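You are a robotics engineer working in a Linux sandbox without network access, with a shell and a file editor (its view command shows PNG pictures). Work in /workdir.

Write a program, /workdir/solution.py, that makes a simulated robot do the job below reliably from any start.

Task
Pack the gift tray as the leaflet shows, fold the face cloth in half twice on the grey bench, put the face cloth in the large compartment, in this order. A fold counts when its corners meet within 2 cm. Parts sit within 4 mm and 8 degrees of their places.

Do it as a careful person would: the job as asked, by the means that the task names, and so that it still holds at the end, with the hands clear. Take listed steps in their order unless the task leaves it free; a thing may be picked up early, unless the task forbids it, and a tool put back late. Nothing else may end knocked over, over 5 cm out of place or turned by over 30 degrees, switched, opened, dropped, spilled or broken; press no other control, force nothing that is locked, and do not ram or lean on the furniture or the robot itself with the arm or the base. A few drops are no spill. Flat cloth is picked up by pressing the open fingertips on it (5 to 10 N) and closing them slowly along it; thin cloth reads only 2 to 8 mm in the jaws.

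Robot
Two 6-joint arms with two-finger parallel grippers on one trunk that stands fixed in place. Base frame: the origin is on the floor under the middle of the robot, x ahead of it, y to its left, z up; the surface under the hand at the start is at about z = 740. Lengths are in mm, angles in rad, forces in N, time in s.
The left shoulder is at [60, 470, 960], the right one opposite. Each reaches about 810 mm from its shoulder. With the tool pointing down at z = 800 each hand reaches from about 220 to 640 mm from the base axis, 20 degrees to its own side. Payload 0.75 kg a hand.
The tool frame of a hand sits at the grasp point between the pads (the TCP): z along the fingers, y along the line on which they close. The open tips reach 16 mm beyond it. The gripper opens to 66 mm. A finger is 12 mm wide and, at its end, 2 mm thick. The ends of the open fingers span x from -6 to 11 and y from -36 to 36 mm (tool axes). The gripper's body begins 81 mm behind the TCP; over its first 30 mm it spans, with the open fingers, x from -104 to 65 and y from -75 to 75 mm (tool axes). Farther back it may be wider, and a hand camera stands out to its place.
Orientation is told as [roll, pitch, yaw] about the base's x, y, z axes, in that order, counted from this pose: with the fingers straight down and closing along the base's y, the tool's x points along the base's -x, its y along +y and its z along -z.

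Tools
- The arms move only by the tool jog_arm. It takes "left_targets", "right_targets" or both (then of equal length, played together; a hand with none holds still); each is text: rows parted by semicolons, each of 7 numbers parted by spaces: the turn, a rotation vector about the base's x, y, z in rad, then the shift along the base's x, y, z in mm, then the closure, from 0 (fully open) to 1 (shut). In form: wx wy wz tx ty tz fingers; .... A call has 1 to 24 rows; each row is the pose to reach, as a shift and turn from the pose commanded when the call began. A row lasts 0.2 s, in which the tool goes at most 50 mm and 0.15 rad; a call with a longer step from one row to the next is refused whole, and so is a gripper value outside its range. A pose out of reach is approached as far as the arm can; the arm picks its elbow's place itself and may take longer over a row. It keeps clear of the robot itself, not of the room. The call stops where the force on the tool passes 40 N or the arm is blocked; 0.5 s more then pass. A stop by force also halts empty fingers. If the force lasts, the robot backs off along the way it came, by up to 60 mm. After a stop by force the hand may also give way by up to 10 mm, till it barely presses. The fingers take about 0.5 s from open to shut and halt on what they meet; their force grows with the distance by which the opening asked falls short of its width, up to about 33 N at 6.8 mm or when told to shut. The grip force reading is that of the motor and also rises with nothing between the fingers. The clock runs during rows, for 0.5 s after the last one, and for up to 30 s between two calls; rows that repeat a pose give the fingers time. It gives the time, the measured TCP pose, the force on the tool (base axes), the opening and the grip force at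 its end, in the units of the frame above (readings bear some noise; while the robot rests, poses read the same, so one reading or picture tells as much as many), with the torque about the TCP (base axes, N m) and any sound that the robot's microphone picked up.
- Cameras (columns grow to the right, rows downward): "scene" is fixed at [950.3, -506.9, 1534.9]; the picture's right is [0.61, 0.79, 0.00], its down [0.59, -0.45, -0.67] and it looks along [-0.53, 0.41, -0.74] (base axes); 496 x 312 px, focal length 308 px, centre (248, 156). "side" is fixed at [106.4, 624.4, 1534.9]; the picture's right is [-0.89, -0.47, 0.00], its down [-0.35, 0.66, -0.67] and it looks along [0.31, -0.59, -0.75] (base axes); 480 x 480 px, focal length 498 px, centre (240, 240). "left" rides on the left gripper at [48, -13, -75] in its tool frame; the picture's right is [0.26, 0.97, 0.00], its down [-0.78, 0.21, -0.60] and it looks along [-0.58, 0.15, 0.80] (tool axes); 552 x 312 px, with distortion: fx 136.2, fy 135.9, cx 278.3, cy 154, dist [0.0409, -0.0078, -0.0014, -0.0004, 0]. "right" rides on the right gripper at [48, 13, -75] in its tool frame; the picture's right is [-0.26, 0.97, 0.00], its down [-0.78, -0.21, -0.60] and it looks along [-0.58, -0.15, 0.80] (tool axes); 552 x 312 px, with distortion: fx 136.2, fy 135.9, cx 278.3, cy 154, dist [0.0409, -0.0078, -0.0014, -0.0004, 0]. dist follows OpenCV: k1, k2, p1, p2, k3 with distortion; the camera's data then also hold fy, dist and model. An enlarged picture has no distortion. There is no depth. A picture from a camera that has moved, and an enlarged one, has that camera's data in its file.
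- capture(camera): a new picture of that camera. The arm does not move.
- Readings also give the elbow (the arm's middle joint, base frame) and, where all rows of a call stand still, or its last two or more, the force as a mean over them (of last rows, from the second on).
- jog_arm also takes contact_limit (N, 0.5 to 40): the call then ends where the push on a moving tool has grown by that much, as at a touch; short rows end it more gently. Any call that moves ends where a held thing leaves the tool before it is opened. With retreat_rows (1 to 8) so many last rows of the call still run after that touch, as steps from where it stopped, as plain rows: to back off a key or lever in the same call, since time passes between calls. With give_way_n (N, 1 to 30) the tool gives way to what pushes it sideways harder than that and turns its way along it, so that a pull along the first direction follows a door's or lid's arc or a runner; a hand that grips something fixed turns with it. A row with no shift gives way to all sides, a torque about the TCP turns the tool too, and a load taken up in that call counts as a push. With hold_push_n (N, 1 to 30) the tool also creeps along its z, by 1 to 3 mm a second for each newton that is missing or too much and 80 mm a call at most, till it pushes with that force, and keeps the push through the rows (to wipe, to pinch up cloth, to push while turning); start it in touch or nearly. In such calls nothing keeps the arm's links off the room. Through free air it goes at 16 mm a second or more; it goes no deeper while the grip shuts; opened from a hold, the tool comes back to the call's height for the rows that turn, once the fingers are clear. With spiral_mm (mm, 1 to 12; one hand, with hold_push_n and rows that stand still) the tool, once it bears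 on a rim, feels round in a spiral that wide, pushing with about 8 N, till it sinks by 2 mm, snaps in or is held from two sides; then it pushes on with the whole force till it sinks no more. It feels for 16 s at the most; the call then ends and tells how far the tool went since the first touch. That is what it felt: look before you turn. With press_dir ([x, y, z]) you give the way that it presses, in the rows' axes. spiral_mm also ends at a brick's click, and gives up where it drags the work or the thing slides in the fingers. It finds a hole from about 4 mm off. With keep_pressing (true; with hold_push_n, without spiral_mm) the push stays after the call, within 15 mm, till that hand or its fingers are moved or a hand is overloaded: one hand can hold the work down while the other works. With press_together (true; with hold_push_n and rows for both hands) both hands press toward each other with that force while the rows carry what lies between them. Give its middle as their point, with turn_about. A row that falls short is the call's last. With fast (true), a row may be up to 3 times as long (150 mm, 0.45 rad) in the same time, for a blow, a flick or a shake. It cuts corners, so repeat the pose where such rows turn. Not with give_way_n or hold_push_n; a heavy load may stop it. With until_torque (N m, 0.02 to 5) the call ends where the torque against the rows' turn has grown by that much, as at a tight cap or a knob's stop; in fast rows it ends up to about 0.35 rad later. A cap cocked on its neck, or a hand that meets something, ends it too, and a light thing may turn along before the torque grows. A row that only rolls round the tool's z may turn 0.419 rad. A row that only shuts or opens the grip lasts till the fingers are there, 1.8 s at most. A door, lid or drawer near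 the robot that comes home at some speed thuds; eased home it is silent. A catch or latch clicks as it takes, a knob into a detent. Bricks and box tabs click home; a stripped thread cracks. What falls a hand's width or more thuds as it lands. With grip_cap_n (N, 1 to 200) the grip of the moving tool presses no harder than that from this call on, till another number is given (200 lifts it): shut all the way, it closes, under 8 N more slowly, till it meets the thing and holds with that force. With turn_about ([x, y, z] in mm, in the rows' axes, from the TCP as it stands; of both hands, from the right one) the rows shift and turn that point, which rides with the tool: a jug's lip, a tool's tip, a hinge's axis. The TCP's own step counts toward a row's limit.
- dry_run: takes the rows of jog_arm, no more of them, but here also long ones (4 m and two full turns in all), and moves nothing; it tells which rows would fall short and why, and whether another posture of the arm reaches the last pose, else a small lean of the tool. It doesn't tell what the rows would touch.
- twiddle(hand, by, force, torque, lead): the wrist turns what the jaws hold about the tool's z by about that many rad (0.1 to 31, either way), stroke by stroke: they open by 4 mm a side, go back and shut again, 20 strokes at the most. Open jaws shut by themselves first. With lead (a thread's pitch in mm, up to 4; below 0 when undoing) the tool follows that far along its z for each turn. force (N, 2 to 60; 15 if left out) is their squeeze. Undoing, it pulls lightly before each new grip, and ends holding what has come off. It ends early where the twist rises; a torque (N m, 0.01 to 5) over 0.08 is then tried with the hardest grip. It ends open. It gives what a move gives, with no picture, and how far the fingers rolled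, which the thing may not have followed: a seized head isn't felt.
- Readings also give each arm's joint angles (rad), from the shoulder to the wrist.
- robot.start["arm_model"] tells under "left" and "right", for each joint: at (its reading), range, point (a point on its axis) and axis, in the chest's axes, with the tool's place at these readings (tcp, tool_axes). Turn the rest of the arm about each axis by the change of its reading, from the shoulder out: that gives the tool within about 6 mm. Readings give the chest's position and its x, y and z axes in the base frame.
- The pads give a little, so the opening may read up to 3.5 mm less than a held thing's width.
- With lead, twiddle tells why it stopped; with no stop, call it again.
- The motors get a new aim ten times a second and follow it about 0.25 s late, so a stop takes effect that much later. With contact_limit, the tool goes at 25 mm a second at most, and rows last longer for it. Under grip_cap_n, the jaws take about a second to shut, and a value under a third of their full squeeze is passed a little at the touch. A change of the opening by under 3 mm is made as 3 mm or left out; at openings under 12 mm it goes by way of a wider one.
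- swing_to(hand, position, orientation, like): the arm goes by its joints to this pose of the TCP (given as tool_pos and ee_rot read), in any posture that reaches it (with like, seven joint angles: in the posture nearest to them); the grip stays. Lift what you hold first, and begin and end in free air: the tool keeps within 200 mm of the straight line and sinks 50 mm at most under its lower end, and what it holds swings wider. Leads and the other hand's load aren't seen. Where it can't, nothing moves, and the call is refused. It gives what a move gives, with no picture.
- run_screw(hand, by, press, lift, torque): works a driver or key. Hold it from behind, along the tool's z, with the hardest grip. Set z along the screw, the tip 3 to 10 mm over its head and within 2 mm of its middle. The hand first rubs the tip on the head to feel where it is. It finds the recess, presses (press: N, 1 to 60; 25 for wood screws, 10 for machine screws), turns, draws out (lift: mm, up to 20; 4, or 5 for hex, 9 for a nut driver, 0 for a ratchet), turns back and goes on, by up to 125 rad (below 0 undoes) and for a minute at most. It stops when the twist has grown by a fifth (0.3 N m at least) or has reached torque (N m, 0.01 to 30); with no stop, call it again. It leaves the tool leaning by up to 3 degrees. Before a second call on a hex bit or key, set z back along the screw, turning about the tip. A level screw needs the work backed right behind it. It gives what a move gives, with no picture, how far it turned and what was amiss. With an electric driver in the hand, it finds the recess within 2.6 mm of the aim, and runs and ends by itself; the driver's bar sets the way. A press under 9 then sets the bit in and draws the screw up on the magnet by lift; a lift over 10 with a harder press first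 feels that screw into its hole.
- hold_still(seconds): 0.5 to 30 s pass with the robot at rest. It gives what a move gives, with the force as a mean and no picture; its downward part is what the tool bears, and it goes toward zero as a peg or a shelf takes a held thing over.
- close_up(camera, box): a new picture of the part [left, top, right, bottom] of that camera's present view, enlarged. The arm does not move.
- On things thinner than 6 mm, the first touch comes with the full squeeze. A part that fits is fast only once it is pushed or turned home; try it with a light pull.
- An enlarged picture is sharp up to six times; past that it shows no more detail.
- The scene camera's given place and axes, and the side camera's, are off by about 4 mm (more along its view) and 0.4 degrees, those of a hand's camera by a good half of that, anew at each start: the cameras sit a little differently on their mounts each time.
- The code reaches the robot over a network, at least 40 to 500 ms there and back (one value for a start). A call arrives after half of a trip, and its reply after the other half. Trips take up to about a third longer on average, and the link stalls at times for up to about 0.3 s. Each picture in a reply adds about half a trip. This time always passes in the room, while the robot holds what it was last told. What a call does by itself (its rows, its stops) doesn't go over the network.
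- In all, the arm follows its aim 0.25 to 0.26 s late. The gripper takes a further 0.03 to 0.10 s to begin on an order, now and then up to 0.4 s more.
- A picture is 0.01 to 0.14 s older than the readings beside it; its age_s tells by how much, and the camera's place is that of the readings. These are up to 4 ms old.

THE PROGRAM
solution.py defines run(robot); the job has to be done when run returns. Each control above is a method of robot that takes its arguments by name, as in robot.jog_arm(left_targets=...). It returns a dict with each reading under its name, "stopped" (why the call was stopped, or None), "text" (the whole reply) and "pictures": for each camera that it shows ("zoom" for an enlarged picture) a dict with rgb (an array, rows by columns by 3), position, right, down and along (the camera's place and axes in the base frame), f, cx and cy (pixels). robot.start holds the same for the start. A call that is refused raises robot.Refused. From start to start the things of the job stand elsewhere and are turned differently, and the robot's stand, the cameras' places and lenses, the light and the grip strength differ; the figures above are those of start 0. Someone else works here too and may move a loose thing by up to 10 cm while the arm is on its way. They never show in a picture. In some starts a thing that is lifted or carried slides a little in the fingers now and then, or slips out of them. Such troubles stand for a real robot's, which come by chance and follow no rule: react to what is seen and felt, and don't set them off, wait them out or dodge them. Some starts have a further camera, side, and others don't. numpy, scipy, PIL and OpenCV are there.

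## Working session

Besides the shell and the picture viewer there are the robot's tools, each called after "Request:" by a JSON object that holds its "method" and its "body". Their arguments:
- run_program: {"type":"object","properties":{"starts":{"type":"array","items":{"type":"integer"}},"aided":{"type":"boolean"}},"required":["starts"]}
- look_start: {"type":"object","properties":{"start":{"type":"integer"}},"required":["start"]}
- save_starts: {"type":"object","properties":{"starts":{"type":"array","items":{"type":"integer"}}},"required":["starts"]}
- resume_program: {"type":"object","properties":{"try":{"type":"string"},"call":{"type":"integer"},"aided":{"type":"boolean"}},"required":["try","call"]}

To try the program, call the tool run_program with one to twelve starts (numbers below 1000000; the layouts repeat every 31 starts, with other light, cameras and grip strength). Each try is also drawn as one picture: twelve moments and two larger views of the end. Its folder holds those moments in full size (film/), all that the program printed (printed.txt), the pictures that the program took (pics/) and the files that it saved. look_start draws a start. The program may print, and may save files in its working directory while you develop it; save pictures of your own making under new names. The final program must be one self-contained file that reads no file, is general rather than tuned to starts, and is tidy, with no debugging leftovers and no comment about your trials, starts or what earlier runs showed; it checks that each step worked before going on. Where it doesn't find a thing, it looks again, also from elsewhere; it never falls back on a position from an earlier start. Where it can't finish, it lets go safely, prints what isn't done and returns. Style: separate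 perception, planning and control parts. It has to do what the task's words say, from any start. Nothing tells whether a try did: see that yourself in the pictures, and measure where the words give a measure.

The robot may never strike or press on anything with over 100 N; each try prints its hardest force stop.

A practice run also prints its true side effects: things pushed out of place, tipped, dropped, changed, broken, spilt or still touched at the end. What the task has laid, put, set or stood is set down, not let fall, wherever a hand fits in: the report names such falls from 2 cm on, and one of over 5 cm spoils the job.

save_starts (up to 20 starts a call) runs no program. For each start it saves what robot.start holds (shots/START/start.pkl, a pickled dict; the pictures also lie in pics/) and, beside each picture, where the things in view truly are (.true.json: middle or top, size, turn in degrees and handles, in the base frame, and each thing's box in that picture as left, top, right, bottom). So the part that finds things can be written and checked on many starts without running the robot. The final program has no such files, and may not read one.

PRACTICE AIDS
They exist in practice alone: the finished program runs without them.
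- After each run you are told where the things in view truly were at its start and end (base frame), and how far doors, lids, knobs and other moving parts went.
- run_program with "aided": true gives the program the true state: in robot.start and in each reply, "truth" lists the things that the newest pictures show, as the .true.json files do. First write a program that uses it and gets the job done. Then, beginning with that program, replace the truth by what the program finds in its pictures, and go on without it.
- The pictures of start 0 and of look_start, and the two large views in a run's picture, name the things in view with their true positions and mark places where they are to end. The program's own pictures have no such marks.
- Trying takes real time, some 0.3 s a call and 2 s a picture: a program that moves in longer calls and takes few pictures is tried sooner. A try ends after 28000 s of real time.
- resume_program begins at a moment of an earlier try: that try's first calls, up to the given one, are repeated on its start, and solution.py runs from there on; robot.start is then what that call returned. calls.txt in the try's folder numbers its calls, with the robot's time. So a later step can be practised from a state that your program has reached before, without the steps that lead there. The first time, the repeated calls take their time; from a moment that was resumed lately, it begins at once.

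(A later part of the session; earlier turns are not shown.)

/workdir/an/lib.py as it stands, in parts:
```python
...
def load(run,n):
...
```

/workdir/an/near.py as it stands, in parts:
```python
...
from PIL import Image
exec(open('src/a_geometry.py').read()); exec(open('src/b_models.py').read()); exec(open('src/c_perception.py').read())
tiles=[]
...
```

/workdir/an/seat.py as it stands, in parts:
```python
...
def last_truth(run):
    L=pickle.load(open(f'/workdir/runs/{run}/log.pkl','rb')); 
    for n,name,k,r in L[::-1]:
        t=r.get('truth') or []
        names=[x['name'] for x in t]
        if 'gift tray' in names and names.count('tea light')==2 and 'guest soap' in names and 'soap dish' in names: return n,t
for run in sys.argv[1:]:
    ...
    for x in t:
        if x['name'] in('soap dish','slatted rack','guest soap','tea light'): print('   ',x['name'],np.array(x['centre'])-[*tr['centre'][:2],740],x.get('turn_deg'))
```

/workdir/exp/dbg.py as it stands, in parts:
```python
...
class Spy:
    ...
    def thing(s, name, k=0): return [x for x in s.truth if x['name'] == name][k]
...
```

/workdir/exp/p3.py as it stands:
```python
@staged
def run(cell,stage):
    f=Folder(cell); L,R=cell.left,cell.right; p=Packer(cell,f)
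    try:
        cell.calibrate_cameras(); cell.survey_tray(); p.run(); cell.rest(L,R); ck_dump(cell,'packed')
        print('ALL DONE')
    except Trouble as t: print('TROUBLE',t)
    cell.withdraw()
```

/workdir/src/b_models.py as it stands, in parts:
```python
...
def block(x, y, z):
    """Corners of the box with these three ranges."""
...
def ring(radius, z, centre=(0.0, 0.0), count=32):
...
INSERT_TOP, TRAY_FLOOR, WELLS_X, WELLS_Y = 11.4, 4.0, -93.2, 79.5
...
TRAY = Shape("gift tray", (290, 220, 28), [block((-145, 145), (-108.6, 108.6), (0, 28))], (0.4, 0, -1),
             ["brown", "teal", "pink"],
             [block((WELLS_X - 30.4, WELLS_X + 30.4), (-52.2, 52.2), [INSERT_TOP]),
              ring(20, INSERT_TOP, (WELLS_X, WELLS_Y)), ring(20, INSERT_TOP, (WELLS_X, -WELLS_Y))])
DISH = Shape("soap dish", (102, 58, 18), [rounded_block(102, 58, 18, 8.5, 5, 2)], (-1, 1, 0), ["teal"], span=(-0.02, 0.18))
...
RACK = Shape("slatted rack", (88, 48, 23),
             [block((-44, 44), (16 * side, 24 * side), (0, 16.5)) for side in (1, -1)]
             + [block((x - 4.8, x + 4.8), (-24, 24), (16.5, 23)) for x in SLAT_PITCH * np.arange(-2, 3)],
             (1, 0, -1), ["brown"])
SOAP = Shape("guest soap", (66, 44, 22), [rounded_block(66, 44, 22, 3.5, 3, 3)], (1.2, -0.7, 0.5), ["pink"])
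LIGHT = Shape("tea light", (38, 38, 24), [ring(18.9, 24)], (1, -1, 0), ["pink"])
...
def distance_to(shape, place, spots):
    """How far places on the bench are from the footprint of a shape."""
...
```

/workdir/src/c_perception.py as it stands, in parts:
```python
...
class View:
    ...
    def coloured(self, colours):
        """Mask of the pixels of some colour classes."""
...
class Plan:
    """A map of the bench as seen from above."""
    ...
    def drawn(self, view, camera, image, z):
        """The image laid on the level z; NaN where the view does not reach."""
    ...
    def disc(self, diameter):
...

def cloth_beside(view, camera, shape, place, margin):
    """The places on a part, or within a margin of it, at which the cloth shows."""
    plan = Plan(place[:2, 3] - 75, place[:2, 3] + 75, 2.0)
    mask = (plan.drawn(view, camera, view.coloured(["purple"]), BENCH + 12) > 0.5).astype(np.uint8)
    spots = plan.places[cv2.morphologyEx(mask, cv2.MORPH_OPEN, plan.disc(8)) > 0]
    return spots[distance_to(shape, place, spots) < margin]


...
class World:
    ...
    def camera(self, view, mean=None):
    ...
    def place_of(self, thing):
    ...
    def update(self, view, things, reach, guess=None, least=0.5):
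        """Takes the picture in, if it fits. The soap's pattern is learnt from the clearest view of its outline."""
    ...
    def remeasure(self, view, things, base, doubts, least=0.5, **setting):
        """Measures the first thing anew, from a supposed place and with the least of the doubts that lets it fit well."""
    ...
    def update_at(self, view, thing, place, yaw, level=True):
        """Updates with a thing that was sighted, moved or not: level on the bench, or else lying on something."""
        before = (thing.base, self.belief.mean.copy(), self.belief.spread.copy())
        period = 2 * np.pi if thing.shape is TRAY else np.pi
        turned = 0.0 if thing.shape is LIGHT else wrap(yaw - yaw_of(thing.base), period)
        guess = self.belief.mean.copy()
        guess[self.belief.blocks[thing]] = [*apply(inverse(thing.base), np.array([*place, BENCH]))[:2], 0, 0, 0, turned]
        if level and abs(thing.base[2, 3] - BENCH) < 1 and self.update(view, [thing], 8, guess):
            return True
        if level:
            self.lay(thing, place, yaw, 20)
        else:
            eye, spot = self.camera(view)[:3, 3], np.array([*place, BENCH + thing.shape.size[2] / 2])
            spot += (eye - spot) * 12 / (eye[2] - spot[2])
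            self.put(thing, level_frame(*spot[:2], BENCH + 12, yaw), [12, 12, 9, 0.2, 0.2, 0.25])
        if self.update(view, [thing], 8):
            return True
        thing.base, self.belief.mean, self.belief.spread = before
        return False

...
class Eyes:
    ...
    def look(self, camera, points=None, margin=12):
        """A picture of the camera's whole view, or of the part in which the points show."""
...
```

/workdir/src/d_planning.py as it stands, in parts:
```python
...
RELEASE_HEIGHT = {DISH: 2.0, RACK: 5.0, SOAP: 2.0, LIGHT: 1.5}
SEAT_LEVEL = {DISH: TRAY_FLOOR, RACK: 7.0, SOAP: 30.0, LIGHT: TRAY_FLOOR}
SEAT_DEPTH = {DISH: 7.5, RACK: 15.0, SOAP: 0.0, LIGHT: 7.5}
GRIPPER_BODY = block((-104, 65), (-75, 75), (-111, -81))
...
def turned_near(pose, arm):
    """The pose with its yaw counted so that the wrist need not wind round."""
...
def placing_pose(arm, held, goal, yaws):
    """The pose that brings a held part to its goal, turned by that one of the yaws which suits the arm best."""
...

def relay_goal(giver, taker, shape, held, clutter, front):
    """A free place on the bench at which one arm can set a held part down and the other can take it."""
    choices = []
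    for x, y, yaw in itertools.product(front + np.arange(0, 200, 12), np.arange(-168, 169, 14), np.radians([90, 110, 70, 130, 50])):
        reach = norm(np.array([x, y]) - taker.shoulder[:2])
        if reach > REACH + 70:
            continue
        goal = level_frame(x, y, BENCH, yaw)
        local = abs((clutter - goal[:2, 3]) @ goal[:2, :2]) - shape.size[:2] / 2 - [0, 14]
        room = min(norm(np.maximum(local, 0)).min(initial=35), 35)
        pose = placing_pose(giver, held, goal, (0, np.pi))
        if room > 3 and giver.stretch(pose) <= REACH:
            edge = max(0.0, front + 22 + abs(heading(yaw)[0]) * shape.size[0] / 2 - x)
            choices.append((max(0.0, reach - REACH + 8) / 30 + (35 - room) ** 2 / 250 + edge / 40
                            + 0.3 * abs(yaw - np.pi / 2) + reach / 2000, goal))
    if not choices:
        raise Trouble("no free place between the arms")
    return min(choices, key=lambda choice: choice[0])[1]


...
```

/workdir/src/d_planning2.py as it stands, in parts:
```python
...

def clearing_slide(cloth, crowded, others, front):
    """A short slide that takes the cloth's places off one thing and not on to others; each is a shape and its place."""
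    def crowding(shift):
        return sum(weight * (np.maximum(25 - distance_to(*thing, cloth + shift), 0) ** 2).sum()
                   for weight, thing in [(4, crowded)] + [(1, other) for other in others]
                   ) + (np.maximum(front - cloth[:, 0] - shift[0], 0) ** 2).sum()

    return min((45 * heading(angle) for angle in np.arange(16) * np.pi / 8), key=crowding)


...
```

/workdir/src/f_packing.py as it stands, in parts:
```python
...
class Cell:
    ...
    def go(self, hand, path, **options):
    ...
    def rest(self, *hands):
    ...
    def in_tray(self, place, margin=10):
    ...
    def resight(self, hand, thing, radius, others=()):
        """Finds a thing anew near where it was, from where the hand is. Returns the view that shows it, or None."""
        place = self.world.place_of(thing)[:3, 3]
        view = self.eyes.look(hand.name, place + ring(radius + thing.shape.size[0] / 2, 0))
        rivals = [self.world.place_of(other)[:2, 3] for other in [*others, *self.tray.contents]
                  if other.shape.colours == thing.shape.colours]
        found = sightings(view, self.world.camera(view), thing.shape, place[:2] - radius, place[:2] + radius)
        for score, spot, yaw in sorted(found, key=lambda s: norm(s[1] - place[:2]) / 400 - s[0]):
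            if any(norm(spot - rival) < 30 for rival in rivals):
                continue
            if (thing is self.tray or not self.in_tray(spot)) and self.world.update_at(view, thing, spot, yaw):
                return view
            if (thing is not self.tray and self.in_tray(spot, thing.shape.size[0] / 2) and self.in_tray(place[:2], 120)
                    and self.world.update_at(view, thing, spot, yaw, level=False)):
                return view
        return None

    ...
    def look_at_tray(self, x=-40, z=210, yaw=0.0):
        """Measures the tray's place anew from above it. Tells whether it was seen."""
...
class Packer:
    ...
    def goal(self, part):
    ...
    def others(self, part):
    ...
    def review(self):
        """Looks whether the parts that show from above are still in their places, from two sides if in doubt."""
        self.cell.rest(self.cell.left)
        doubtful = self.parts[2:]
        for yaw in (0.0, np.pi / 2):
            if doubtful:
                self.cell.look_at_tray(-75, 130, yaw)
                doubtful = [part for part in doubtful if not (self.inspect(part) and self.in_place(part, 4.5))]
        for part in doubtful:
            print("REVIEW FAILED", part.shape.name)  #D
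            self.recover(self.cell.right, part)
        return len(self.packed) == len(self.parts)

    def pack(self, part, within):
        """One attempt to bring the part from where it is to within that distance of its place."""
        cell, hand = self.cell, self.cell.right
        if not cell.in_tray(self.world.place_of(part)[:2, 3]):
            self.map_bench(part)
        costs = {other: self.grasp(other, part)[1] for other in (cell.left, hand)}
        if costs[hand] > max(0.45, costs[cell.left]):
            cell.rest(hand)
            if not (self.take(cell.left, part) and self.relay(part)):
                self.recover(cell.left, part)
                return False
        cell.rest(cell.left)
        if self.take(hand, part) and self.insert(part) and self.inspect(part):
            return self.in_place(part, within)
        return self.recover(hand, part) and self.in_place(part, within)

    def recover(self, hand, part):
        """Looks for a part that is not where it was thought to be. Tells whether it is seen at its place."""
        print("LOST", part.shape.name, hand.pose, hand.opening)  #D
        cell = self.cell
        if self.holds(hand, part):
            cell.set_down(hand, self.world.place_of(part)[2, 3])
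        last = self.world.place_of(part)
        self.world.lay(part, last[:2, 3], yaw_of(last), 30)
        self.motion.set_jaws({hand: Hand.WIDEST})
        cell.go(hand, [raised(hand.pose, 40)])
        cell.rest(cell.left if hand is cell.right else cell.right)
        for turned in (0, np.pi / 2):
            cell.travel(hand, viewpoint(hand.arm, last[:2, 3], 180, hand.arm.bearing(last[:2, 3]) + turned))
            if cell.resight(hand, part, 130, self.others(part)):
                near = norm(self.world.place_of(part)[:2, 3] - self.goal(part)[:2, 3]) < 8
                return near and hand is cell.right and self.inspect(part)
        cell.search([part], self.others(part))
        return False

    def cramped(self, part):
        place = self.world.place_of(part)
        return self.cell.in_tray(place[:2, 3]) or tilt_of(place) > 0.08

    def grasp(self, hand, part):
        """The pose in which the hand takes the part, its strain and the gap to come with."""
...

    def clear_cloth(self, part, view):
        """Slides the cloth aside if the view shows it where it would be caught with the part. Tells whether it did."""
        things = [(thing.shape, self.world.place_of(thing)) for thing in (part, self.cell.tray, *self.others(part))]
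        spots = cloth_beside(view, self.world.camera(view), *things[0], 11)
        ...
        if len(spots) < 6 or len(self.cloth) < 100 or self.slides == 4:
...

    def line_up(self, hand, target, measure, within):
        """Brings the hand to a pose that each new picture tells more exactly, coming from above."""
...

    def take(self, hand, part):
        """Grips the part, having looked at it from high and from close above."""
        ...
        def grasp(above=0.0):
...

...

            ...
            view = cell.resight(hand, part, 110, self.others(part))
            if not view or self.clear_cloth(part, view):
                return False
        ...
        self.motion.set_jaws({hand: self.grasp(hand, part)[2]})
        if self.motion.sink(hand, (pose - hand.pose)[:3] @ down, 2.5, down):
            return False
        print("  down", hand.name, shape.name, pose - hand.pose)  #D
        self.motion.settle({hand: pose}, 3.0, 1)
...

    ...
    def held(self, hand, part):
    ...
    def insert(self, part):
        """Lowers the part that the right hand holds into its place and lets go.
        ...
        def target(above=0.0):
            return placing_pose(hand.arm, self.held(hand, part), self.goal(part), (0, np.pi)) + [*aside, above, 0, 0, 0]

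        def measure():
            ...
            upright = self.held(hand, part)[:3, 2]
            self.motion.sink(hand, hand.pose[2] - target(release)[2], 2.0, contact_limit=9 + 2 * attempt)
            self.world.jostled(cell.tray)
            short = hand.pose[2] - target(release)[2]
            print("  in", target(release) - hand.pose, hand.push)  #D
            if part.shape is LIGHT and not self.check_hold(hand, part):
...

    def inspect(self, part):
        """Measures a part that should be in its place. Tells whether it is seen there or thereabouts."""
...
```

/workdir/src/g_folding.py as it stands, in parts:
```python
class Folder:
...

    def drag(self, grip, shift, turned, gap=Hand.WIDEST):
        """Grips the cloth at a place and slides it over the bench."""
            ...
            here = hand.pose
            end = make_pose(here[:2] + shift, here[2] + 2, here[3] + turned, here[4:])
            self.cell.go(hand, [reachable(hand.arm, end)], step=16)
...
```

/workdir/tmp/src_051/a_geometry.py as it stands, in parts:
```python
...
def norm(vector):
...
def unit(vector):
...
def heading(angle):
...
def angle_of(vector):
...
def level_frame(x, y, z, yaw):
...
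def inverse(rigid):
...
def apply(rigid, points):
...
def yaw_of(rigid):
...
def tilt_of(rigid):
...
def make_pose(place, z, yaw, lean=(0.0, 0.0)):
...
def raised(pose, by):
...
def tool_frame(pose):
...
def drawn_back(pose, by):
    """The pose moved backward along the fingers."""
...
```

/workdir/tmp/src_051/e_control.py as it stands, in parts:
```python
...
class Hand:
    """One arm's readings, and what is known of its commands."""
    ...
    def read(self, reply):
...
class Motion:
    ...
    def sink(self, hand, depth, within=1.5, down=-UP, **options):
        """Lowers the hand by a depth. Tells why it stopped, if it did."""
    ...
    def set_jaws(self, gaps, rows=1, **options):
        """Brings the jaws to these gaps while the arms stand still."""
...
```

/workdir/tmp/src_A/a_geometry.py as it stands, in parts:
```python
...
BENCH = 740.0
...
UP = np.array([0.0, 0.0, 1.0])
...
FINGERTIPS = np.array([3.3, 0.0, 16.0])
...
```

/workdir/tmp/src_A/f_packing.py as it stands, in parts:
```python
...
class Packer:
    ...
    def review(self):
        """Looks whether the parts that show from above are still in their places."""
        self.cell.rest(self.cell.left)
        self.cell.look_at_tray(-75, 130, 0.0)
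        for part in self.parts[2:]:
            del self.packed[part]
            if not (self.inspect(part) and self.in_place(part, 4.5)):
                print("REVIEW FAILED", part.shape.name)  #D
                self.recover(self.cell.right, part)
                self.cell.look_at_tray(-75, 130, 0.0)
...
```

View /workdir/tmp/m.png

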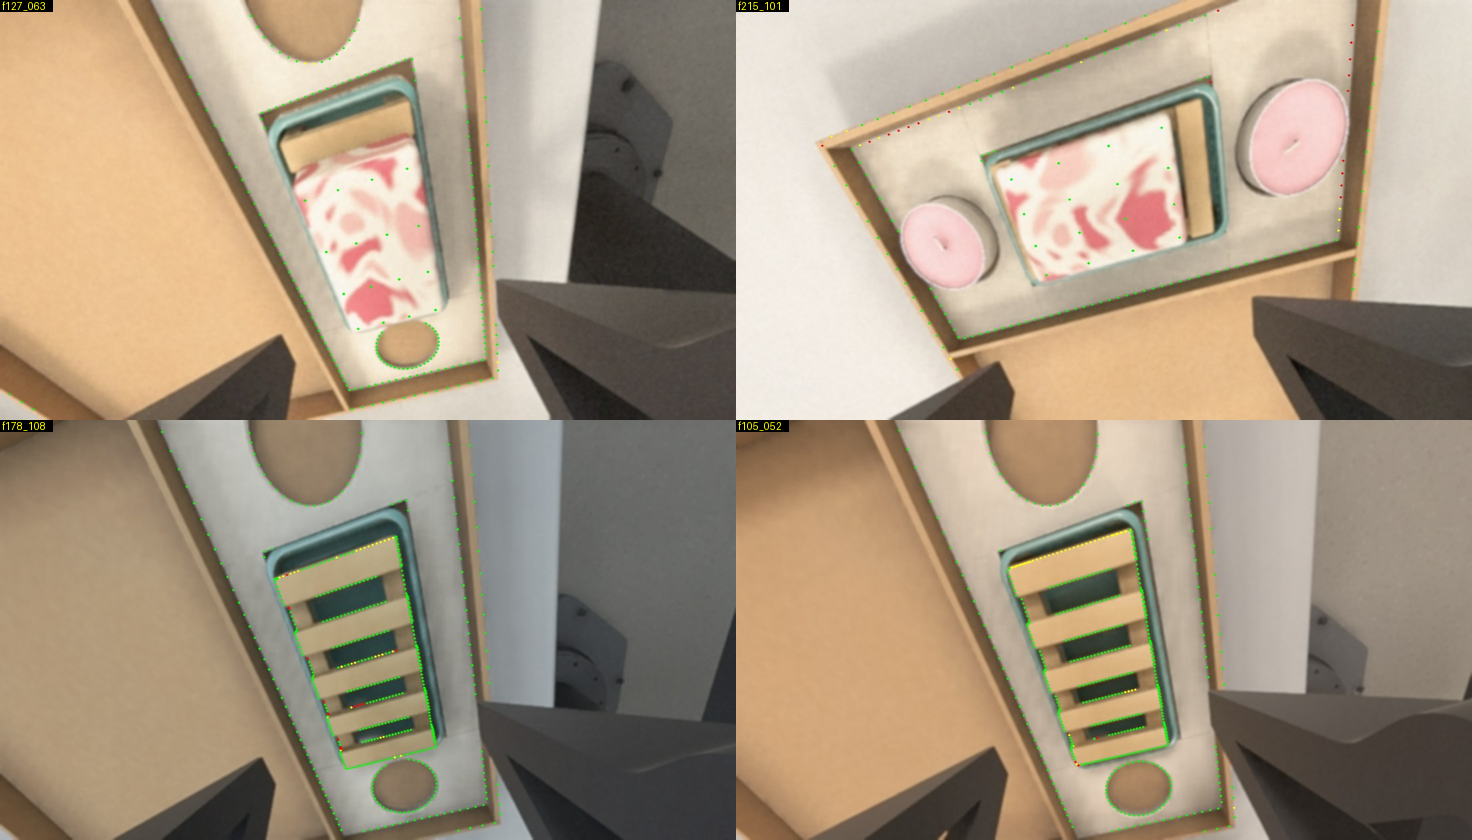

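```bash
cd /workdir && python3 an/seat.py 052_start{10,12,13,16,17,18,19,20,25,30} 051_start{2,8,10} 050_start{2,6} 2>&1 | grep -v "^\[" | sed 's/ None//' | paste - - - - - - | sed 's/  */ /g; s/\t//g; s/soap dish/D/; s/slatted rack/R/; s/guest soap/S/; s/tea light/L/g'; for s in 10 12 13 16 17 18 19 20 25 30; do echo $s $(grep -A1 "\[' soap', ' tray'\]" runs/052_start$s/out.txt | grep seated | sed 's/seated//; s/raw.*\]//; s/tilt.*//; s/\] .*/]/' ); done
```

```text
052_start10 362 [429.0, -354.0, 754.0] D [-92. -4. 16.] R [-90. -5. 23.] S [-93. -4. 45.] L [-93. 78. 16.] L [-93. -82. 16.]
052_start12 364 [478.0, -452.0, 754.0] D [-94. -1. 13.] R [-92. -3. 19.] S [-93. -1. 42.] L [-94. 79. 16.] L [-95. -79. 16.]
052_start13 436 [426.0, -402.0, 754.0] D [-94. -1. 13.] R [-94. -1. 19.] S [-93. -2. 42.] L [-95. -79. 16.] L [-93. 79. 16.]
052_start16 373 [429.0, -352.0, 754.0] D [-92. -1. 13.] R [-94. -3. 19.] S [-92. -1. 42.] L [-94. 79. 16.] L [-94. -81. 16.]
052_start17 423 [476.0, -353.0, 754.0] D [-95. 0. 13.] R [-93. -1. 19.] S [-92. 0. 42.] L [-94. -81. 16.] L [-94. 80. 16.]
052_start18 591 [427.0, -403.0, 754.0] D [-93. 0. 13.] R [-93. -1. 19.] S [-92. -1. 42.] L [-94. 79. 16.] L [-95. -79. 16.]
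052_start19 458 [416.0, -405.0, 754.0] D [-93. 0. 13.] R [-92. 2. 19.] S [-92. 2. 42.] L [-95. -79. 16.] L [-92. 81. 16.]
052_start20 436 [430.0, -402.0, 754.0] D [-94. -1. 13.] R [-94. -1. 19.] S [-93. 0. 42.] L [-93. 78. 16.] L [-92. -80. 16.]
052_start25 375 [427.0, -253.0, 754.0] D [-93. -1. 13.] R [-93. -2. 19.] S [-94. -2. 42.] L [-93. -81. 19.] L [-93. 79. 16.]
052_start30 336 [477.0, -352.0, 754.0] D [-93. 1. 13.] R [-94. 0. 19.] S [-96. -4. 42.] L [-95. -81. 16.] L [-94. 80. 16.]
051_start2 256 [427.0, -352.0, 754.0] D [-94. 0. 13.] R [-94. -1. 19.] S [-95. 0. 42.] L [-95. 80. 16.] L [-93. -82. 16.]
051_start8 201 [427.0, -402.0, 754.0] D [-94. 0. 13.] R [-92. 0. 19.] S [-93. -1. 42.] L [-93. 79. 16.] L [-92. -80. 16.]
051_start10 222 [427.0, -354.0, 754.0] D [-94. -1. 13.] R [-94. -2. 19.] S [-96. -4. 42.] L [-93. 79. 16.] L [-94. -82. 20.]
050_start2 139 [427.0, -352.0, 754.0] D [-95. 596. 9.] R [-112. 778. 11.] S [ 70. 524. 11.] L [ 53. 656. 12.] L [ 90. 729. 12.]
050_start6 146 [477.0, -352.0, 754.0] D [-34. 504. 9.] R [-137. 615. 11.] S [ 42. 628. 11.] L [ 21. 711. 12.] L [ 26. 784. 12.]
10 [1.68 1.33] [ 1.71 -2.29] [-7.25 -2.53] [ 0.3 -1.15]
12 [ 0.31 -4.92] [ 1.51 -0.98] [ 1.57 -1.74] [ 1.65 -2.08]
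13 [1.46 0.13] [ 1.61 -1.39] [ 1.71 -1.34]
16 [0.99 0.65] [ 1.18 -0.27] [ 1.22 -0.58]
17 [ 1.44 -0.47] [ 1.61 -1.75] [ 1.65 -1.86]
18 [ 1.8 -0.47] [ 2.05 -1.63]
19 [1.35 2.6 ] [1.66 1.83] [1.84 0.35] [1.85 0.27]
20 [0.97 1.21] [ 1.15 -0.39] [-7.23 -0.51] [ 0.47 -0.02]
25 [ 0. -0.3] [ 0.05 -1.42] [ 0.08 -1.7 ]
30 [-1.43 -0.75] [-1.24 -2.47] [-1.27 -2.94]
```

```bash
cd /workdir && for s in 052_start10 052_start25 051_start10 052_start13 052_start20; do echo == $s; grep -E "^  in|seated|STOP" runs/$s/out.txt | cut -c1-110 | sed 's/  */ /g' | head -24; done
```

```text
== 052_start10
STOP 59 stopped in row 2 (right hand): the force on the tool changed by as much as was asked; the commanded po
 in [-0. 0.96 -2.45 0.01 -0. -0. ] 6.0
seated [ 0.21 -1.19] raw [ 0.29 -2.46 2.31] 0.2 4.4 tilt 0.037
 in [-0.96 0.7 -0.64 0.02 0. -0.01] 6.3
seated [ 2.27 -0.32] raw [ 1.98 -1.75 3.28] -1.4 4.1 tilt 0.018
seated [1.68 1.33] raw [ 1.51 -0.37 1.61] 0.9 2.8 tilt 0.035
 in [-0.37 0.49 -0.1 0. -0. 0. ] 5.2
seated [-0.22 -0.57] raw [-0.15 -0.48 -0.18] 0.0 -0.1 tilt 0.003
 in [-0.88 -0.27 -0.06 0. -0. 0. ] 6.2
seated [-0.16 -0.96] raw [-0.09 -1.32 -0.05] 0.0 0.2 tilt 0.016
seated [ 1.71 -2.29] raw [ 1.49 -2.46 3.03] 1.1 3.9 tilt 0.023
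seated [-0.39 -2.19] raw [-0.57 -1.9 3.15] 0.0 4.1 tilt 0.052
seated [-0.06 -0.39] raw [-0.35 0.13 1.01] 0.0 1.7 tilt 0.037
seated [-7.25 -2.53] raw [-7. -2.69 3.13] 1.1 4.4 tilt 0.035
seated [-9.81 -2.66] raw [-9.6 -2.14 3.38] 0.0 4.3 tilt 0.051
seated [-9.36 -0.45] raw [-9.08 0.18 0.77] 0.0 1.5 tilt 0.04
seated [ 0.3 -1.15] raw [ 0.56 -1.84 1.79] 0.6 2.3 tilt 0.013
seated [-0.96 -2.03] raw [-0.87 -2.06 -0.46] 0.0 -0.4 tilt 0.006
seated [ 0.04 -0.53] raw [ 0.05 -0.57 1.04] 0.0 1.5 tilt 0.025
== 052_start25
 in [-0.33 0.01 -0.78 0. 0. -0.01] 5.4
seated [-0.17 -1. ] raw [-0.19 -1.02 0.41] 0.8 0.7 tilt 0.006
 in [-1.95 0.4 0.33 -0.01 -0. 0. ] 3.5
seated [ 0.23 -1.05] raw [ 0.17 -1.44 1.37] 0.2 1.4 tilt 0.002
seated [ 0. -0.3] raw [-0.13 -0.46 0.03] 0.3 0.4 tilt 0.009
STOP 183 stopped in row 2 (right hand): the force on the tool changed by as much as was asked; the commanded p
 in [-0.1 -0.23 -1.7 -0. -0. -0.01] 0.5
seated [0.42 2.73] raw [ 0.74 2.18 -2.7 ] 0.0 -1.7 tilt 0.052
 in [0.73 0.8 0.21 0. 0. 0. ] 6.3
seated [-0.4 -0.93] raw [-0.25 -0.85 -0.19] 0.0 -0.1 tilt 0.006
seated [ 0.05 -1.42] raw [ 0.13 -1.52 -0.77] 0.3 -0.7 tilt 0.002
seated [ 0.18 -1.02] raw [-0.15 -1.79 9.38] 0.0 13.4 tilt 0.217
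seated [-0.46 -0.63] raw [-0.62 -0.55 0.46] 0.0 0.7 tilt 0.011
seated [-0.49 -0.03] raw [-0.54 0.1 0.34] 0.0 0.4 tilt 0.003
STOP 309 stopped in row 3 (left hand): the held thing left the tool; the commanded pose is now the measured on
STOP 337 stopped in row 4 (right hand): the held thing left the tool; the commanded pose is now the measured o
seated [ 0.08 -1.7 ] raw [ 0.14 -1.75 -0.65] 0.3 -0.6 tilt 0.001
seated [ 0.27 -1.05] raw [-0.23 -1.64 9.49] 0.0 13.4 tilt 0.21
seated [-0.53 -0.75] raw [-0.75 -0.32 0.62] 0.0 1.1 tilt 0.027
seated [-0.04 1.14] raw [-0.16 1.16 0.19] 0.0 0.3 tilt 0.005
== 051_start10
 in [-1.38 0.56 -1.54 0. 0. -0. ] 7.3
seated [-0.06 -1.22] raw [-0.02 -1.26 0.23] 1.0 0.4
 in [-0.22 1.22 1.2 0.01 -0. -0.01] 2.9
seated [-0.14 -1.77] raw [-0.3 -2.18 1.13] -0.9 1.3
 in [ 0.56 0.71 -0.13 0. 0. -0. ] 3.8
seated [-1.17 -2.42] raw [-1.11 -2.33 0. ] -0.3 0.2
STOP 161 stopped in row 2 (right hand): the force on the tool changed by as much as was asked; the commanded p
 in [ 0.21 0.16 -2.62 0.01 -0. -0.02] -2.3
 in [-0.99 -0.46 -1.37 0.01 -0. 0.03] 11.1
seated [1.03 2.26] raw [ 1.14 1.17 -2.49] 0.0 -0.8
 in [-0.88 -1.26 -1.15 0.01 0. 0.02] 2.8
seated [-0.32 -0.66] raw [-0.36 -0.85 0.65] 0.0 0.7
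seated [-0.98 -3.7 ] raw [-0.74 -3.37 0.12] -0.2 0.8
seated [ 0.05 -1.31] raw [-0.39 -0.8 3.05] 0.0 3.8
seated [-0.03 -0.45] raw [-0.36 -0.01 1.26] 0.0 2.0
== 052_start13
 in [-0.4 1.02 -0.71 0.01 -0. 0. ] 2.3
seated [0.19 0.73] raw [ 0.29 -0.91 4.28] -0.1 6.0 tilt 0.033
 in [ 0.73 1.45 -0.37 -0. 0.01 -0. ] 7.8
seated [-0.21 0.73] raw [-0.09 -0.6 3.87] 0.2 5.4 tilt 0.032
 in [-0.75 1.45 -0.96 0.01 0.01 0. ] 6.8
seated [1.44 0.04] raw [ 1.23 -0.3 2. ] -0.1 2.6 tilt 0.01
 in [ 1.69 2.24 0.22 -0. 0. -0.01] 3.9
seated [-0.5 -1.44] raw [-0.73 -1.95 1.43] 0.2 1.7 tilt 0.006
STOP 162 stopped in row 3 (right hand): the force on the tool changed by as much as was asked; the commanded p
 in [-0.74 -0.18 -8.78 0.01 0. 0.01] 2.6
 in: tipped [-0. -0.] [0. 0.]
STOP 171 stopped in row 3 (right hand): the force on the tool changed by as much as was asked; the commanded p
 in [ 4.23 1.91 -3.32 0.01 0.01 0.01] -5.5
 in: tipped [-0. 0.] [-1.03 0.95]
 in [ 0.1 0.25 0.22 0. -0. 0. ] 4.1
seated [-1.04 2.21] raw [-1.21 1.52 1.5 ] -0.4 2.0 tilt 0.011
 in [ 0.85 1.29 -0.27 -0. -0. -0. ] 4.7
seated [0.48 0.86] raw [0.26 0.31 1.36] 0.2 1.7 tilt 0.007
seated [1.46 0.13] raw [ 1.31 -0.03 0.98] 0.0 1.2 tilt 0.007
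 in [ 0.38 0.59 -0.22 0. 0. -0. ] 8.6
seated [-0.47 -0.74] raw [-0.28 -1.02 1.64] 0.0 2.2 tilt 0.029
 in [0.27 0.33 0.07 0. 0. 0.01] 8.8
seated [0.33 0.07] raw [ 0.13 0.16 -0.6 ] 0.0 -0.4 tilt 0.011
seated [ 1.61 -1.39] raw [ 1.58 -0.94 1.53] 0.1 2.2 tilt 0.016
== 052_start20
STOP 58 stopped in row 2 (right hand): the force on the tool changed by as much as was asked; the commanded po
 in [-1.17 0.53 -5.1 -0.01 -0.01 -0.01] 2.5
 in: tipped [-0. 0.03] [0. 0.]
 in [ 0.5 0.93 0.41 -0. -0. -0. ] 7.3
seated [-0.15 -0.11] raw [-0.02 -1.68 2.91] 0.2 5.2 tilt 0.041
seated [-1.86 -0.02] raw [-1.34 0.33 -2.56] 0.0 -1.0 tilt 0.028
STOP 119 stopped in row 4 (right hand): the held thing left the tool; the commanded pose is now the measured o
 in [ 0.48 -0.17 0.8 -0. 0.01 0. ] 3.6
seated [1.43 0.47] raw [1.19 0.08 1.17] -0.3 1.4 tilt 0.005
 in [-0.11 0.19 0.8 0.01 0. -0. ] 3.4
seated [-0.45 0.57] raw [-0.65 0.13 1.24] -0.4 1.4 tilt 0.004
seated [0.97 1.21] raw [0.9 0.54 1.03] 0.2 1.5 tilt 0.014
 in [-1.68 0.79 -0.68 0. -0.01 -0.01] 5.2
seated [ 0.95 -1.2 ] raw [ 1.14 -1.11 3.73] 0.0 4.5 tilt 0.039
STOP 289 stopped in row 2 (right hand): the force on the tool changed by as much as was asked; the commanded p
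 in [-0.02 0.69 -1.75 0.01 0. -0.01] -3.9
seated [-0.04 -0.41] raw [ 0.08 -0.06 0.25] 0.0 0.6 tilt 0.019
seated [ 1.15 -0.39] raw [ 1.21 -0.48 0.23] 0.3 0.5 tilt 0.006
seated [ 0.88 -0.66] raw [ 0.56 -0.1 3.38] 0.0 4.2 tilt 0.046
seated [-0.25 -0.37] raw [-0.38 -0.09 2.05] 0.0 2.8 tilt 0.04
STOP 395 stopped in row 3 (right hand): the held thing left the tool; the commanded pose is now the measured o
seated [-7.23 -0.51] raw [-6.84 -0.6 -0.16] 0.3 0.3 tilt 0.017
seated [-8.1 -0.82] raw [-8.14 -0.28 3.26] 0.0 4.1 tilt 0.045
seated [-9.1 -0.6] raw [-8.73 -0.45 2.03] 0.0 2.8 tilt 0.042
```

```bash
cd /workdir && grep -E "fit n(4[12][0-9]|43[0-9]) " runs/052_start20/out.txt | cut -c1-150; python3 tools/mont.py 2 400 $(ls runs/052_start20/f427_* | tail -1) $(ls runs/052_start20/f428_* | tail -1) $(ls runs/052_start10/f353_* | tail -1) $(ls runs/052_start10/f354_* | tail -1); python3 -c "
import pickle
s=pickle.load(open('shots/0/start.pkl','rb'))
print(s['arm_model']['right']['range'])"
```

```text
   fit n421 right [' tray'] q=[0.99] surprise 0 err [-3.  -2.7 -0.3]
   fit n427 right [' tray'] q=[0.56] surprise 20 err [-2.9 -2.7 -0.3]
   fit n428 right [' soap', ' tray'] q=[1.   0.48] surprise 5 err [-9.6 -2.1 -1.6] err [-2.3 -2.6 -0.3]
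   fit n429 right ['light', ' tray'] q=[1.  0.5] surprise 11 err [-11.8  -0.7   2.5] err [-1.7 -2.2 -0.3]
   fit n430 right ['light', ' tray'] q=[1.   0.38] surprise 10 err [-9.5 -0.8  1.7] err [-1.1 -2.5 -0.3]
   fit n432 right [' tray'] q=[0.75] surprise 2 err [-1.  -2.5 -0.3]
   fit n433 right [' soap', ' tray'] q=[1.   0.78] surprise 5 err [-1.  -1.8 -0.7] err [-1.2 -2.4 -0.4]
   fit n434 right ['light', ' tray'] q=[0.98 0.96] surprise 0 err [-2.8 -1.2 -0.4] err [-1.2 -2.4 -0.4]
   fit n435 right ['light', ' tray'] q=[0.96 1.  ] surprise 1 err [-0.6 -0.4  0.4] err [-1.2 -2.4 -0.4]
[[-3.05433, 3.05433], [-1.81514, 1.22173], [0.0, 0.0], [0.03491, 3.10669], [-3.05433, 3.05433], [-1.8326, 2.19911], [-3.05433, 3.05433]]
```

View /workdir/tmp/m.png

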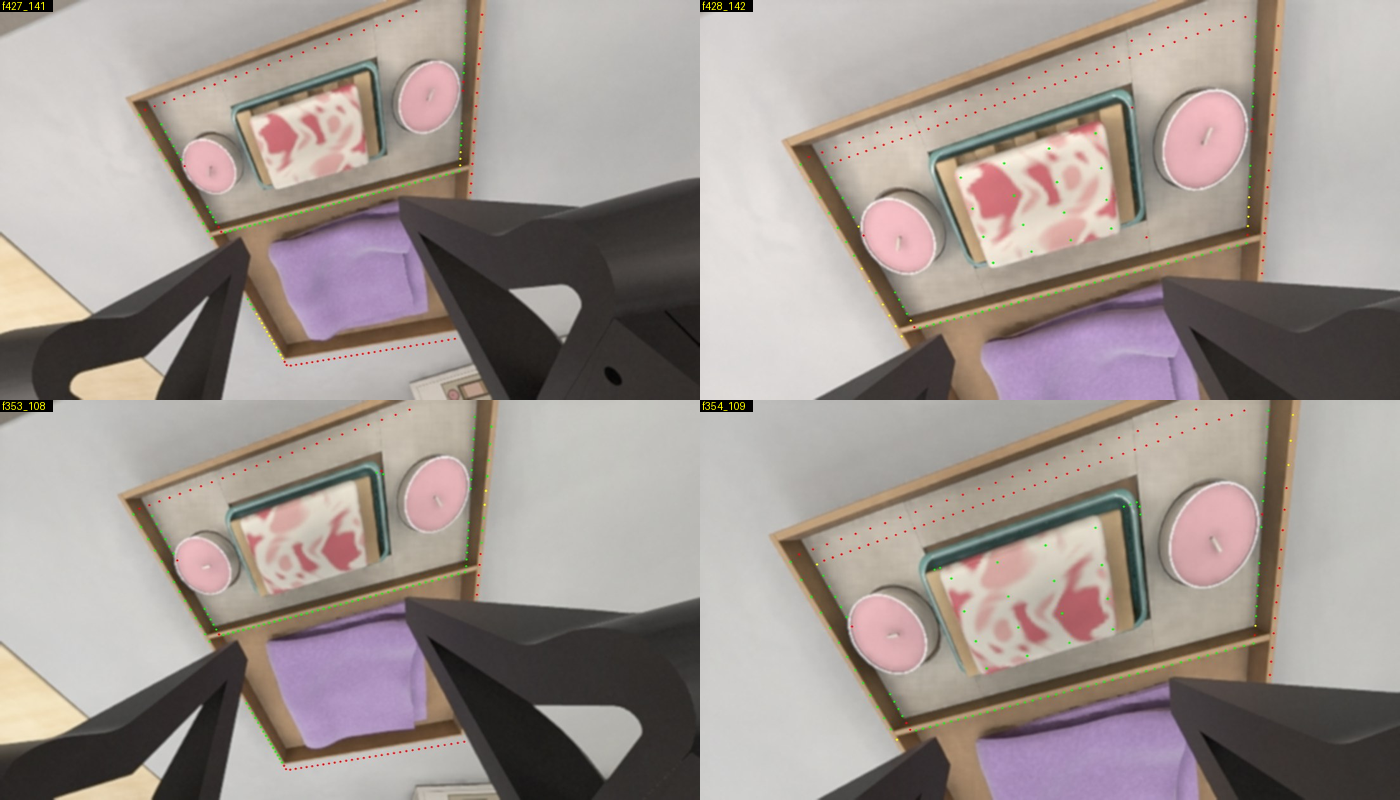

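```bash
cd /workdir && python3 - <<'E'
import re,glob,numpy as np,collections
D=collections.defaultdict(list)
for f in glob.glob('runs/05[12]_*/out.txt'):
    L=open(f).read().split('\n')
    for k,l in enumerate(L):
        m=re.match(r"   fit n(\d+) (\w+) \[(.*?)\] q=\[([\d. ]+)\] surprise (\d+)",l)
        if m and 'tray' in m[3]:
            q=[float(x) for x in m[4].split()]
            key=m[3].replace("'","").strip()+(' insp' if L[k+1].startswith('seated') else '')
            D[key].append((q[-1],q[0],int(m[5])))
for k,v in sorted(D.items()):
    v=np.array(v); print('%-20s'%k,len(v),'tray',np.sort(v[:,0])[:7],np.median(v[:,0]),'part',np.sort(v[:,1])[:4],'sur',np.sort(v[:,2])[-3:])
E
```

```text
dish,  tray          282 tray [0.08 0.1  0.1  0.16 0.17 0.17 0.25] 0.595 part [0.8  0.8  0.81 0.81] sur [18. 19. 21.]
dish,  tray insp     26 tray [0.57 0.61 0.66 0.66 0.72 0.76 0.78] 1.0 part [0.8  0.84 0.85 0.87] sur [13. 16. 19.]
light,  tray         91 tray [0.7  0.71 0.72 0.72 0.73 0.74 0.74] 0.93 part [0.52 0.68 0.69 0.69] sur [4. 4. 5.]
light,  tray insp    77 tray [0.38 0.38 0.49 0.5  0.8  0.81 0.81] 0.96 part [0.65 0.7  0.82 0.85] sur [10. 11. 14.]
rack,  tray          87 tray [0.48 0.5  0.91 0.91 0.91 0.94 0.94] 0.98 part [0.06 0.16 0.7  0.7 ] sur [ 5.  5. 11.]
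rack,  tray insp     18 tray [0.99 0.99 0.99 0.99 0.99 0.99 1.  ] 1.0 part [0.91 0.92 0.93 0.95] sur [2. 2. 4.]
soap,  tray          59 tray [0.87 0.89 0.91 0.92 0.93 0.94 0.94] 0.98 part [0.72 0.91 0.97 0.97] sur [3. 4. 5.]
soap,  tray insp     39 tray [0.48 0.53 0.76 0.78 0.84 0.89 0.89] 0.91 part [0.97 0.97 1.   1.  ] sur [ 7.  9. 10.]
tray                 124 tray [0.1  0.1  0.11 0.11 0.11 0.11 0.12] 0.9299999999999999 part [0.1  0.1  0.11 0.11] sur [20. 31. 34.]
```

```bash
cd /workdir && rm -rf tmp/src_052 && cp -r src tmp/src_052 && python3 - <<'E'
import re
def sub(f,a,b,n=1):
    s=open(f).read(); assert s.count(a)>=1,(f,a); assert n!=1 or s.count(a)==1,(f,a,s.count(a)); open(f,'w').write(s.replace(a,b))
P,D,D2,F,G='src/c_perception.py','src/d_planning.py','src/d_planning2.py','src/f_packing.py','src/g_folding.py'
sub(P,'''def cloth_beside(view, camera, shape, place, margin):
    """The places on a part, or within a margin of it, at which the cloth shows."""
    plan = Plan(place[:2, 3] - 75, place[:2, 3] + 75, 2.0)
    mask = (plan.drawn(view, camera, view.coloured(["purple"]), BENCH + 12) > 0.5).astype(np.uint8)
    spots = plan.places[cv2.morphologyEx(mask, cv2.MORPH_OPEN, plan.disc(8)) > 0]
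    return spots[distance_to(shape, place, spots) < margin]
''','''def cloth_around(view, camera, place):
    """The places round the given one at which the cloth shows, and how far within its outline they lie."""
    plan = Plan(place - 110, place + 110, 2.0)
    mask = (plan.drawn(view, camera, view.coloured(["purple"]), BENCH + 12) > 0.5).astype(np.uint8)
    mask = cv2.morphologyEx(mask, cv2.MORPH_OPEN, plan.disc(8)) > 0
    return plan.places[mask], plan.cell * ndimage.distance_transform_edt(mask)[mask]


def seating(shape, sights, level):
    """Where a part that should stand on a level is, how it is turned, and how far its top's ends stand too high.

    Each sight is an eye's place and the frame at which the part seems to be from there. Its distance is the
    least sure of what a picture tells, so only the lines of sight are used.
    """
    top = level + shape.size[2]
    ends = block(np.array([-0.9, 0.9]) * (shape.size[0] - shape.size[1]), [0], shape.size[2:])
    eyes = np.array([eye for eye, _ in sights])
    lines = np.array([unit(apply(place, ends) - eye) for eye, place in sights])
    spots = eyes[:, None, :2] + lines[..., :2] * (top - eyes[:, None, 2:]) / lines[..., 2:]
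    across = np.eye(3) - lines[..., None] * lines[..., None, :]
    crossings = np.linalg.solve(across.sum(axis=0), np.einsum("keij,kj->ei", across, eyes)[..., None])
    return spots.mean(axis=(0, 1)), angle_of(sum(place[:2, 0] for _, place in sights)), crossings[:, 2, 0] - top
''')
sub(P,'''        if level and abs(thing.base[2, 3] - BENCH) < 1 and self.update(view, [thing], 8, guess):
            return True
''','''        reach, least = (14, 0.62) if thing.shape is TRAY else (8, 0.5)
        if level and abs(thing.base[2, 3] - BENCH) < 1 and self.update(view, [thing], reach, guess, least):
            return True
''')
sub(P,'''        if self.update(view, [thing], 8):
            return True
        thing.base''','''        if self.update(view, [thing], reach, least=least):
            return True
        thing.base''')
sub(D,'''SEAT_LEVEL = {DISH: TRAY_FLOOR, RACK: 7.0, SOAP: 30.0, LIGHT: TRAY_FLOOR}
''','''FINGER_FLOOR = {DISH: 13.0, RACK: 26.0, SOAP: 33.0, LIGHT: 13.0}
SEAT_LEVEL = {DISH: TRAY_FLOOR, RACK: 7.5, SOAP: 30.5, LIGHT: TRAY_FLOOR}
''')
sub(D,'''def relay_goal(''','''def inspection_poses(arm, shape, goal):
    """Two poses from which a part in its place shows from well apart, over the large compartment for the second."""
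    top, yaw = apply(goal, shape.size * UP), yaw_of(goal)
    return [turned_near(drawn_back(make_pose(top, top[2], yaw, lean * heading(yaw + np.pi / 2)), 70), arm)
            for lean in (-0.1, 0.55)]


def relay_goal(''')
sub(D2,'''def clearing_slide(''','''def in_the_way(spots, shape, place, pose, gap):
    """Which places lie on a part, or where the fingers come down that take it in this pose."""
    x, y, _ = (apply(inverse(tool_frame(pose)), np.c_[spots, np.full(len(spots), pose[2])]) - FINGERTIPS).T
    return (distance_to(shape, place, spots) < 3) | ((abs(x) < 20) & (abs(y) < gap / 2 + 7))


def clearing_slide(''')
sub(D2,"min((45 * heading(angle)","min((70 * heading(angle)")
sub(F,'''            if (thing is not self.tray and self.in_tray(spot, thing.shape.size[0] / 2) and self.in_tray(place[:2], 120)
                    and self.world.update_at(view, thing, spot, yaw, level=False)):
                return view
''','''            if (thing is not self.tray and (self.in_tray(place[:2], 120) or not self.in_tray(spot))
                    and score > 0.5 and self.world.update_at(view, thing, spot, yaw, level=False)):
                return view
''')
sub(F,'''        """Looks whether the parts that show from above are still in their places, from two sides if in doubt."""
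        self.cell.rest(self.cell.left)
        doubtful = self.parts[2:]
        for yaw in (0.0, np.pi / 2):
            if doubtful:
                self.cell.look_at_tray(-75, 130, yaw)
                doubtful = [part for part in doubtful if not (self.inspect(part) and self.in_place(part, 4.5))]
        for part in doubtful:
            print("REVIEW FAILED", part.shape.name)  #D
            self.recover(self.cell.right, part)
''','''        """Looks whether the parts that show from above are still in their places."""
        self.cell.rest(self.cell.left)
        self.cell.look_at_tray(-60, 150, np.pi / 2)
        for part in self.parts[2:]:
            if not self.in_place(part, 3.6):
                print("REVIEW FAILED", part.shape.name)  #D
                self.recover(self.cell.right, part, 3.6)
''')
sub(F,'''                self.recover(cell.left, part)
                return False
        cell.rest(cell.left)
        if self.take(hand, part) and self.insert(part) and self.inspect(part):
            return self.in_place(part, within)
        return self.recover(hand, part) and self.in_place(part, within)

    def recover(self, hand, part):''','''                return self.recover(cell.left, part, within)
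        cell.rest(cell.left)
        verdict = self.in_place(part, within) if self.take(hand, part) and self.insert(part) else None
        return self.recover(hand, part, within) if verdict is None else verdict

    def recover(self, hand, part, within):''')
sub(F,"return near and hand is cell.right and self.inspect(part)","return bool(near and hand is cell.right and self.in_place(part, within))")
sub(F,"return self.cell.in_tray(place[:2, 3]) or tilt_of(place) > 0.08","return self.cell.in_tray(place[:2, 3]) or tilt_of(place) > 0.08 or place[2, 3] > BENCH + 4")
s=open(F).read()
a=s.index('    def clear_cloth('); b=s.index('    def line_up(')
s=s[:a]+'''    def clear_cloth(self, hand, part, view):
        """Slides the cloth aside if the view shows it where it would be caught with the part. Tells whether it did."""
        things = [(thing.shape, self.world.place_of(thing)) for thing in (part, self.cell.tray, *self.others(part))]
        spots, depths = cloth_around(view, self.world.camera(view), things[0][1][:2, 3])
        pose, _, gap = self.grasp(hand, part)
        caught = spots[in_the_way(spots, *things[0], pose, gap)]
        print("  cloth beside", len(caught), len(spots))  #D
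        if len(caught) < 6 or len(self.cloth) < 100 or self.slides == 4:
            return False
        self.slides += 1
        grip = spots[np.argmin(2 * abs(distance_to(*things[0], spots) - 32) + 2 * np.maximum(18 - depths, 0)
                               + norm(spots - caught.mean(axis=0)))]
        self.folder.drag(grip, clearing_slide(self.cloth, things[0], things[1:], self.cell.front), gap=40.0, lift=15.0)
        return True

'''+s[b:]
a=s.index('    def inspect(')
s=s[:a]+'''    def sight(self, part):
        """In the tray's frame: where the right hand's camera is, and where a part near its place seems to be from there."""
        world, tray = self.world, self.cell.tray
        view = self.eyes.look("right", self.goal(part)[:3, 3] + ring(100, 0))
        if not world.remeasure(view, [part, tray], self.goal(part), self.SEAT_DOUBTS, 0.52, sunk=SEAT_DEPTH[part.shape]):
            return None
        from_base = inverse(world.place_of(tray))
        return (from_base @ world.camera(view))[:3, 3], from_base @ world.place_of(part)

    def in_place(self, part, within):
        """Whether two views show the part sitting level in its place; None if they do not show it near there."""
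        cell, shape, sights = self.cell, part.shape, []
        self.packed.pop(part, None)
        for pose in inspection_poses(cell.right.arm, shape, self.goal(part)):
            cell.go(cell.right, [pose], gaps={cell.right: Hand.WIDEST})
            sights.append(self.sight(part) or (cell.resight(cell.right, cell.tray, 110) and self.sight(part)))
            if not sights[-1]:
                return None
        spot, yaw, rises = seating(shape, sights, SEAT_LEVEL[shape])
        print("seated", shape.name, spot - self.spots(part)[0], np.degrees(yaw - np.pi / 2).round(1), "rises", rises, "raw", [(p[:3, 3] - [*self.spots(part)[0], SEAT_LEVEL[shape]]).round(1).tolist() + [tilt_of(p).round(2)] for _, p in sights])  #D
        if (norm(spot - self.spots(part)).max() > max(within, 3.2 * (shape in (DISH, LIGHT)))
                or rises.max() > within - 0.4 + (shape is not LIGHT) or (shape is not LIGHT and abs(yaw - np.pi / 2) > 0.11)):
            return False
        self.packed[part] = level_frame(*spot, SEAT_LEVEL[shape], yaw)
        return True
'''
open(F,'w').write(s)
sub(F,"self.clear_cloth(part, view)","self.clear_cloth(hand, part, view)")
sub(F,'''        if self.motion.sink(hand, (pose - hand.pose)[:3] @ down, 2.5, down):
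            return False
''','''        for spare in (5.0, 0.5):
            depth = (pose - hand.pose)[:3] @ down - spare
            if depth > 1.5 and self.motion.sink(hand, depth, 3.0 + spare, down):
                return False
''')
sub(F,'''        place = self.world.place_of(part)
        self.motion.set_jaws({hand: min(part.shape.size[1] + 14, Hand.WIDEST)}, rows=3)
''','''        """Opens the fingers, a little higher up if something keeps them from it, and draws them back."""
        place, width = self.world.place_of(part), part.shape.size[1]
        for _ in range(3):
            self.motion.set_jaws({hand: min(width + 14, Hand.WIDEST)}, rows=3)
            if hand.opening > width + 5:
                break
            print("  in: jammed", hand.opening)  #D
            self.motion.set_jaws({hand: 0.0})
            self.cell.go(hand, [raised(hand.pose, 6)])
''')
sub(F,'''            return placing_pose(hand.arm, self.held(hand, part), self.goal(part), (0, np.pi)) + [*aside, above, 0, 0, 0]
''','''            pose = placing_pose(hand.arm, self.held(hand, part), self.goal(part), (0, np.pi))
            return pose + [*aside, max(above, BENCH + FINGER_FLOOR[part.shape] - pose[2]), 0, 0, 0]
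''')
sub(F,"            self.motion.sink(hand, hand.pose[2] - target(release)[2], 2.0, contact_limit=9 + 2 * attempt)\n","            touched = self.motion.sink(hand, hand.pose[2] - target(release)[2], 2.0, contact_limit=9 + 2 * attempt)\n")
sub(F,"            short = hand.pose[2] - target(release)[2]\n","            short = hand.pose[2] - target(release)[2] + bool(touched)\n")
sub(G,'''    def drag(self, grip, shift, turned, gap=Hand.WIDEST):''','''    def drag(self, grip, shift, turned=0.0, gap=Hand.WIDEST, lift=2.0):''')
sub(G,"here[2] + 2, here[3] + turned","here[2] + lift, here[3] + turned")
E
grep -n "hover" src/f_packing.py | head; tools/mkc.sh exp/p3.py && echo ok
```

```text
394:        hover = SEAT_DEPTH[part.shape] + 6 if SEAT_DEPTH[part.shape] else release
408:            if not self.line_up(hand, lambda: target(hover), measure, 1.05):
410:            if hover == release:
ok
```

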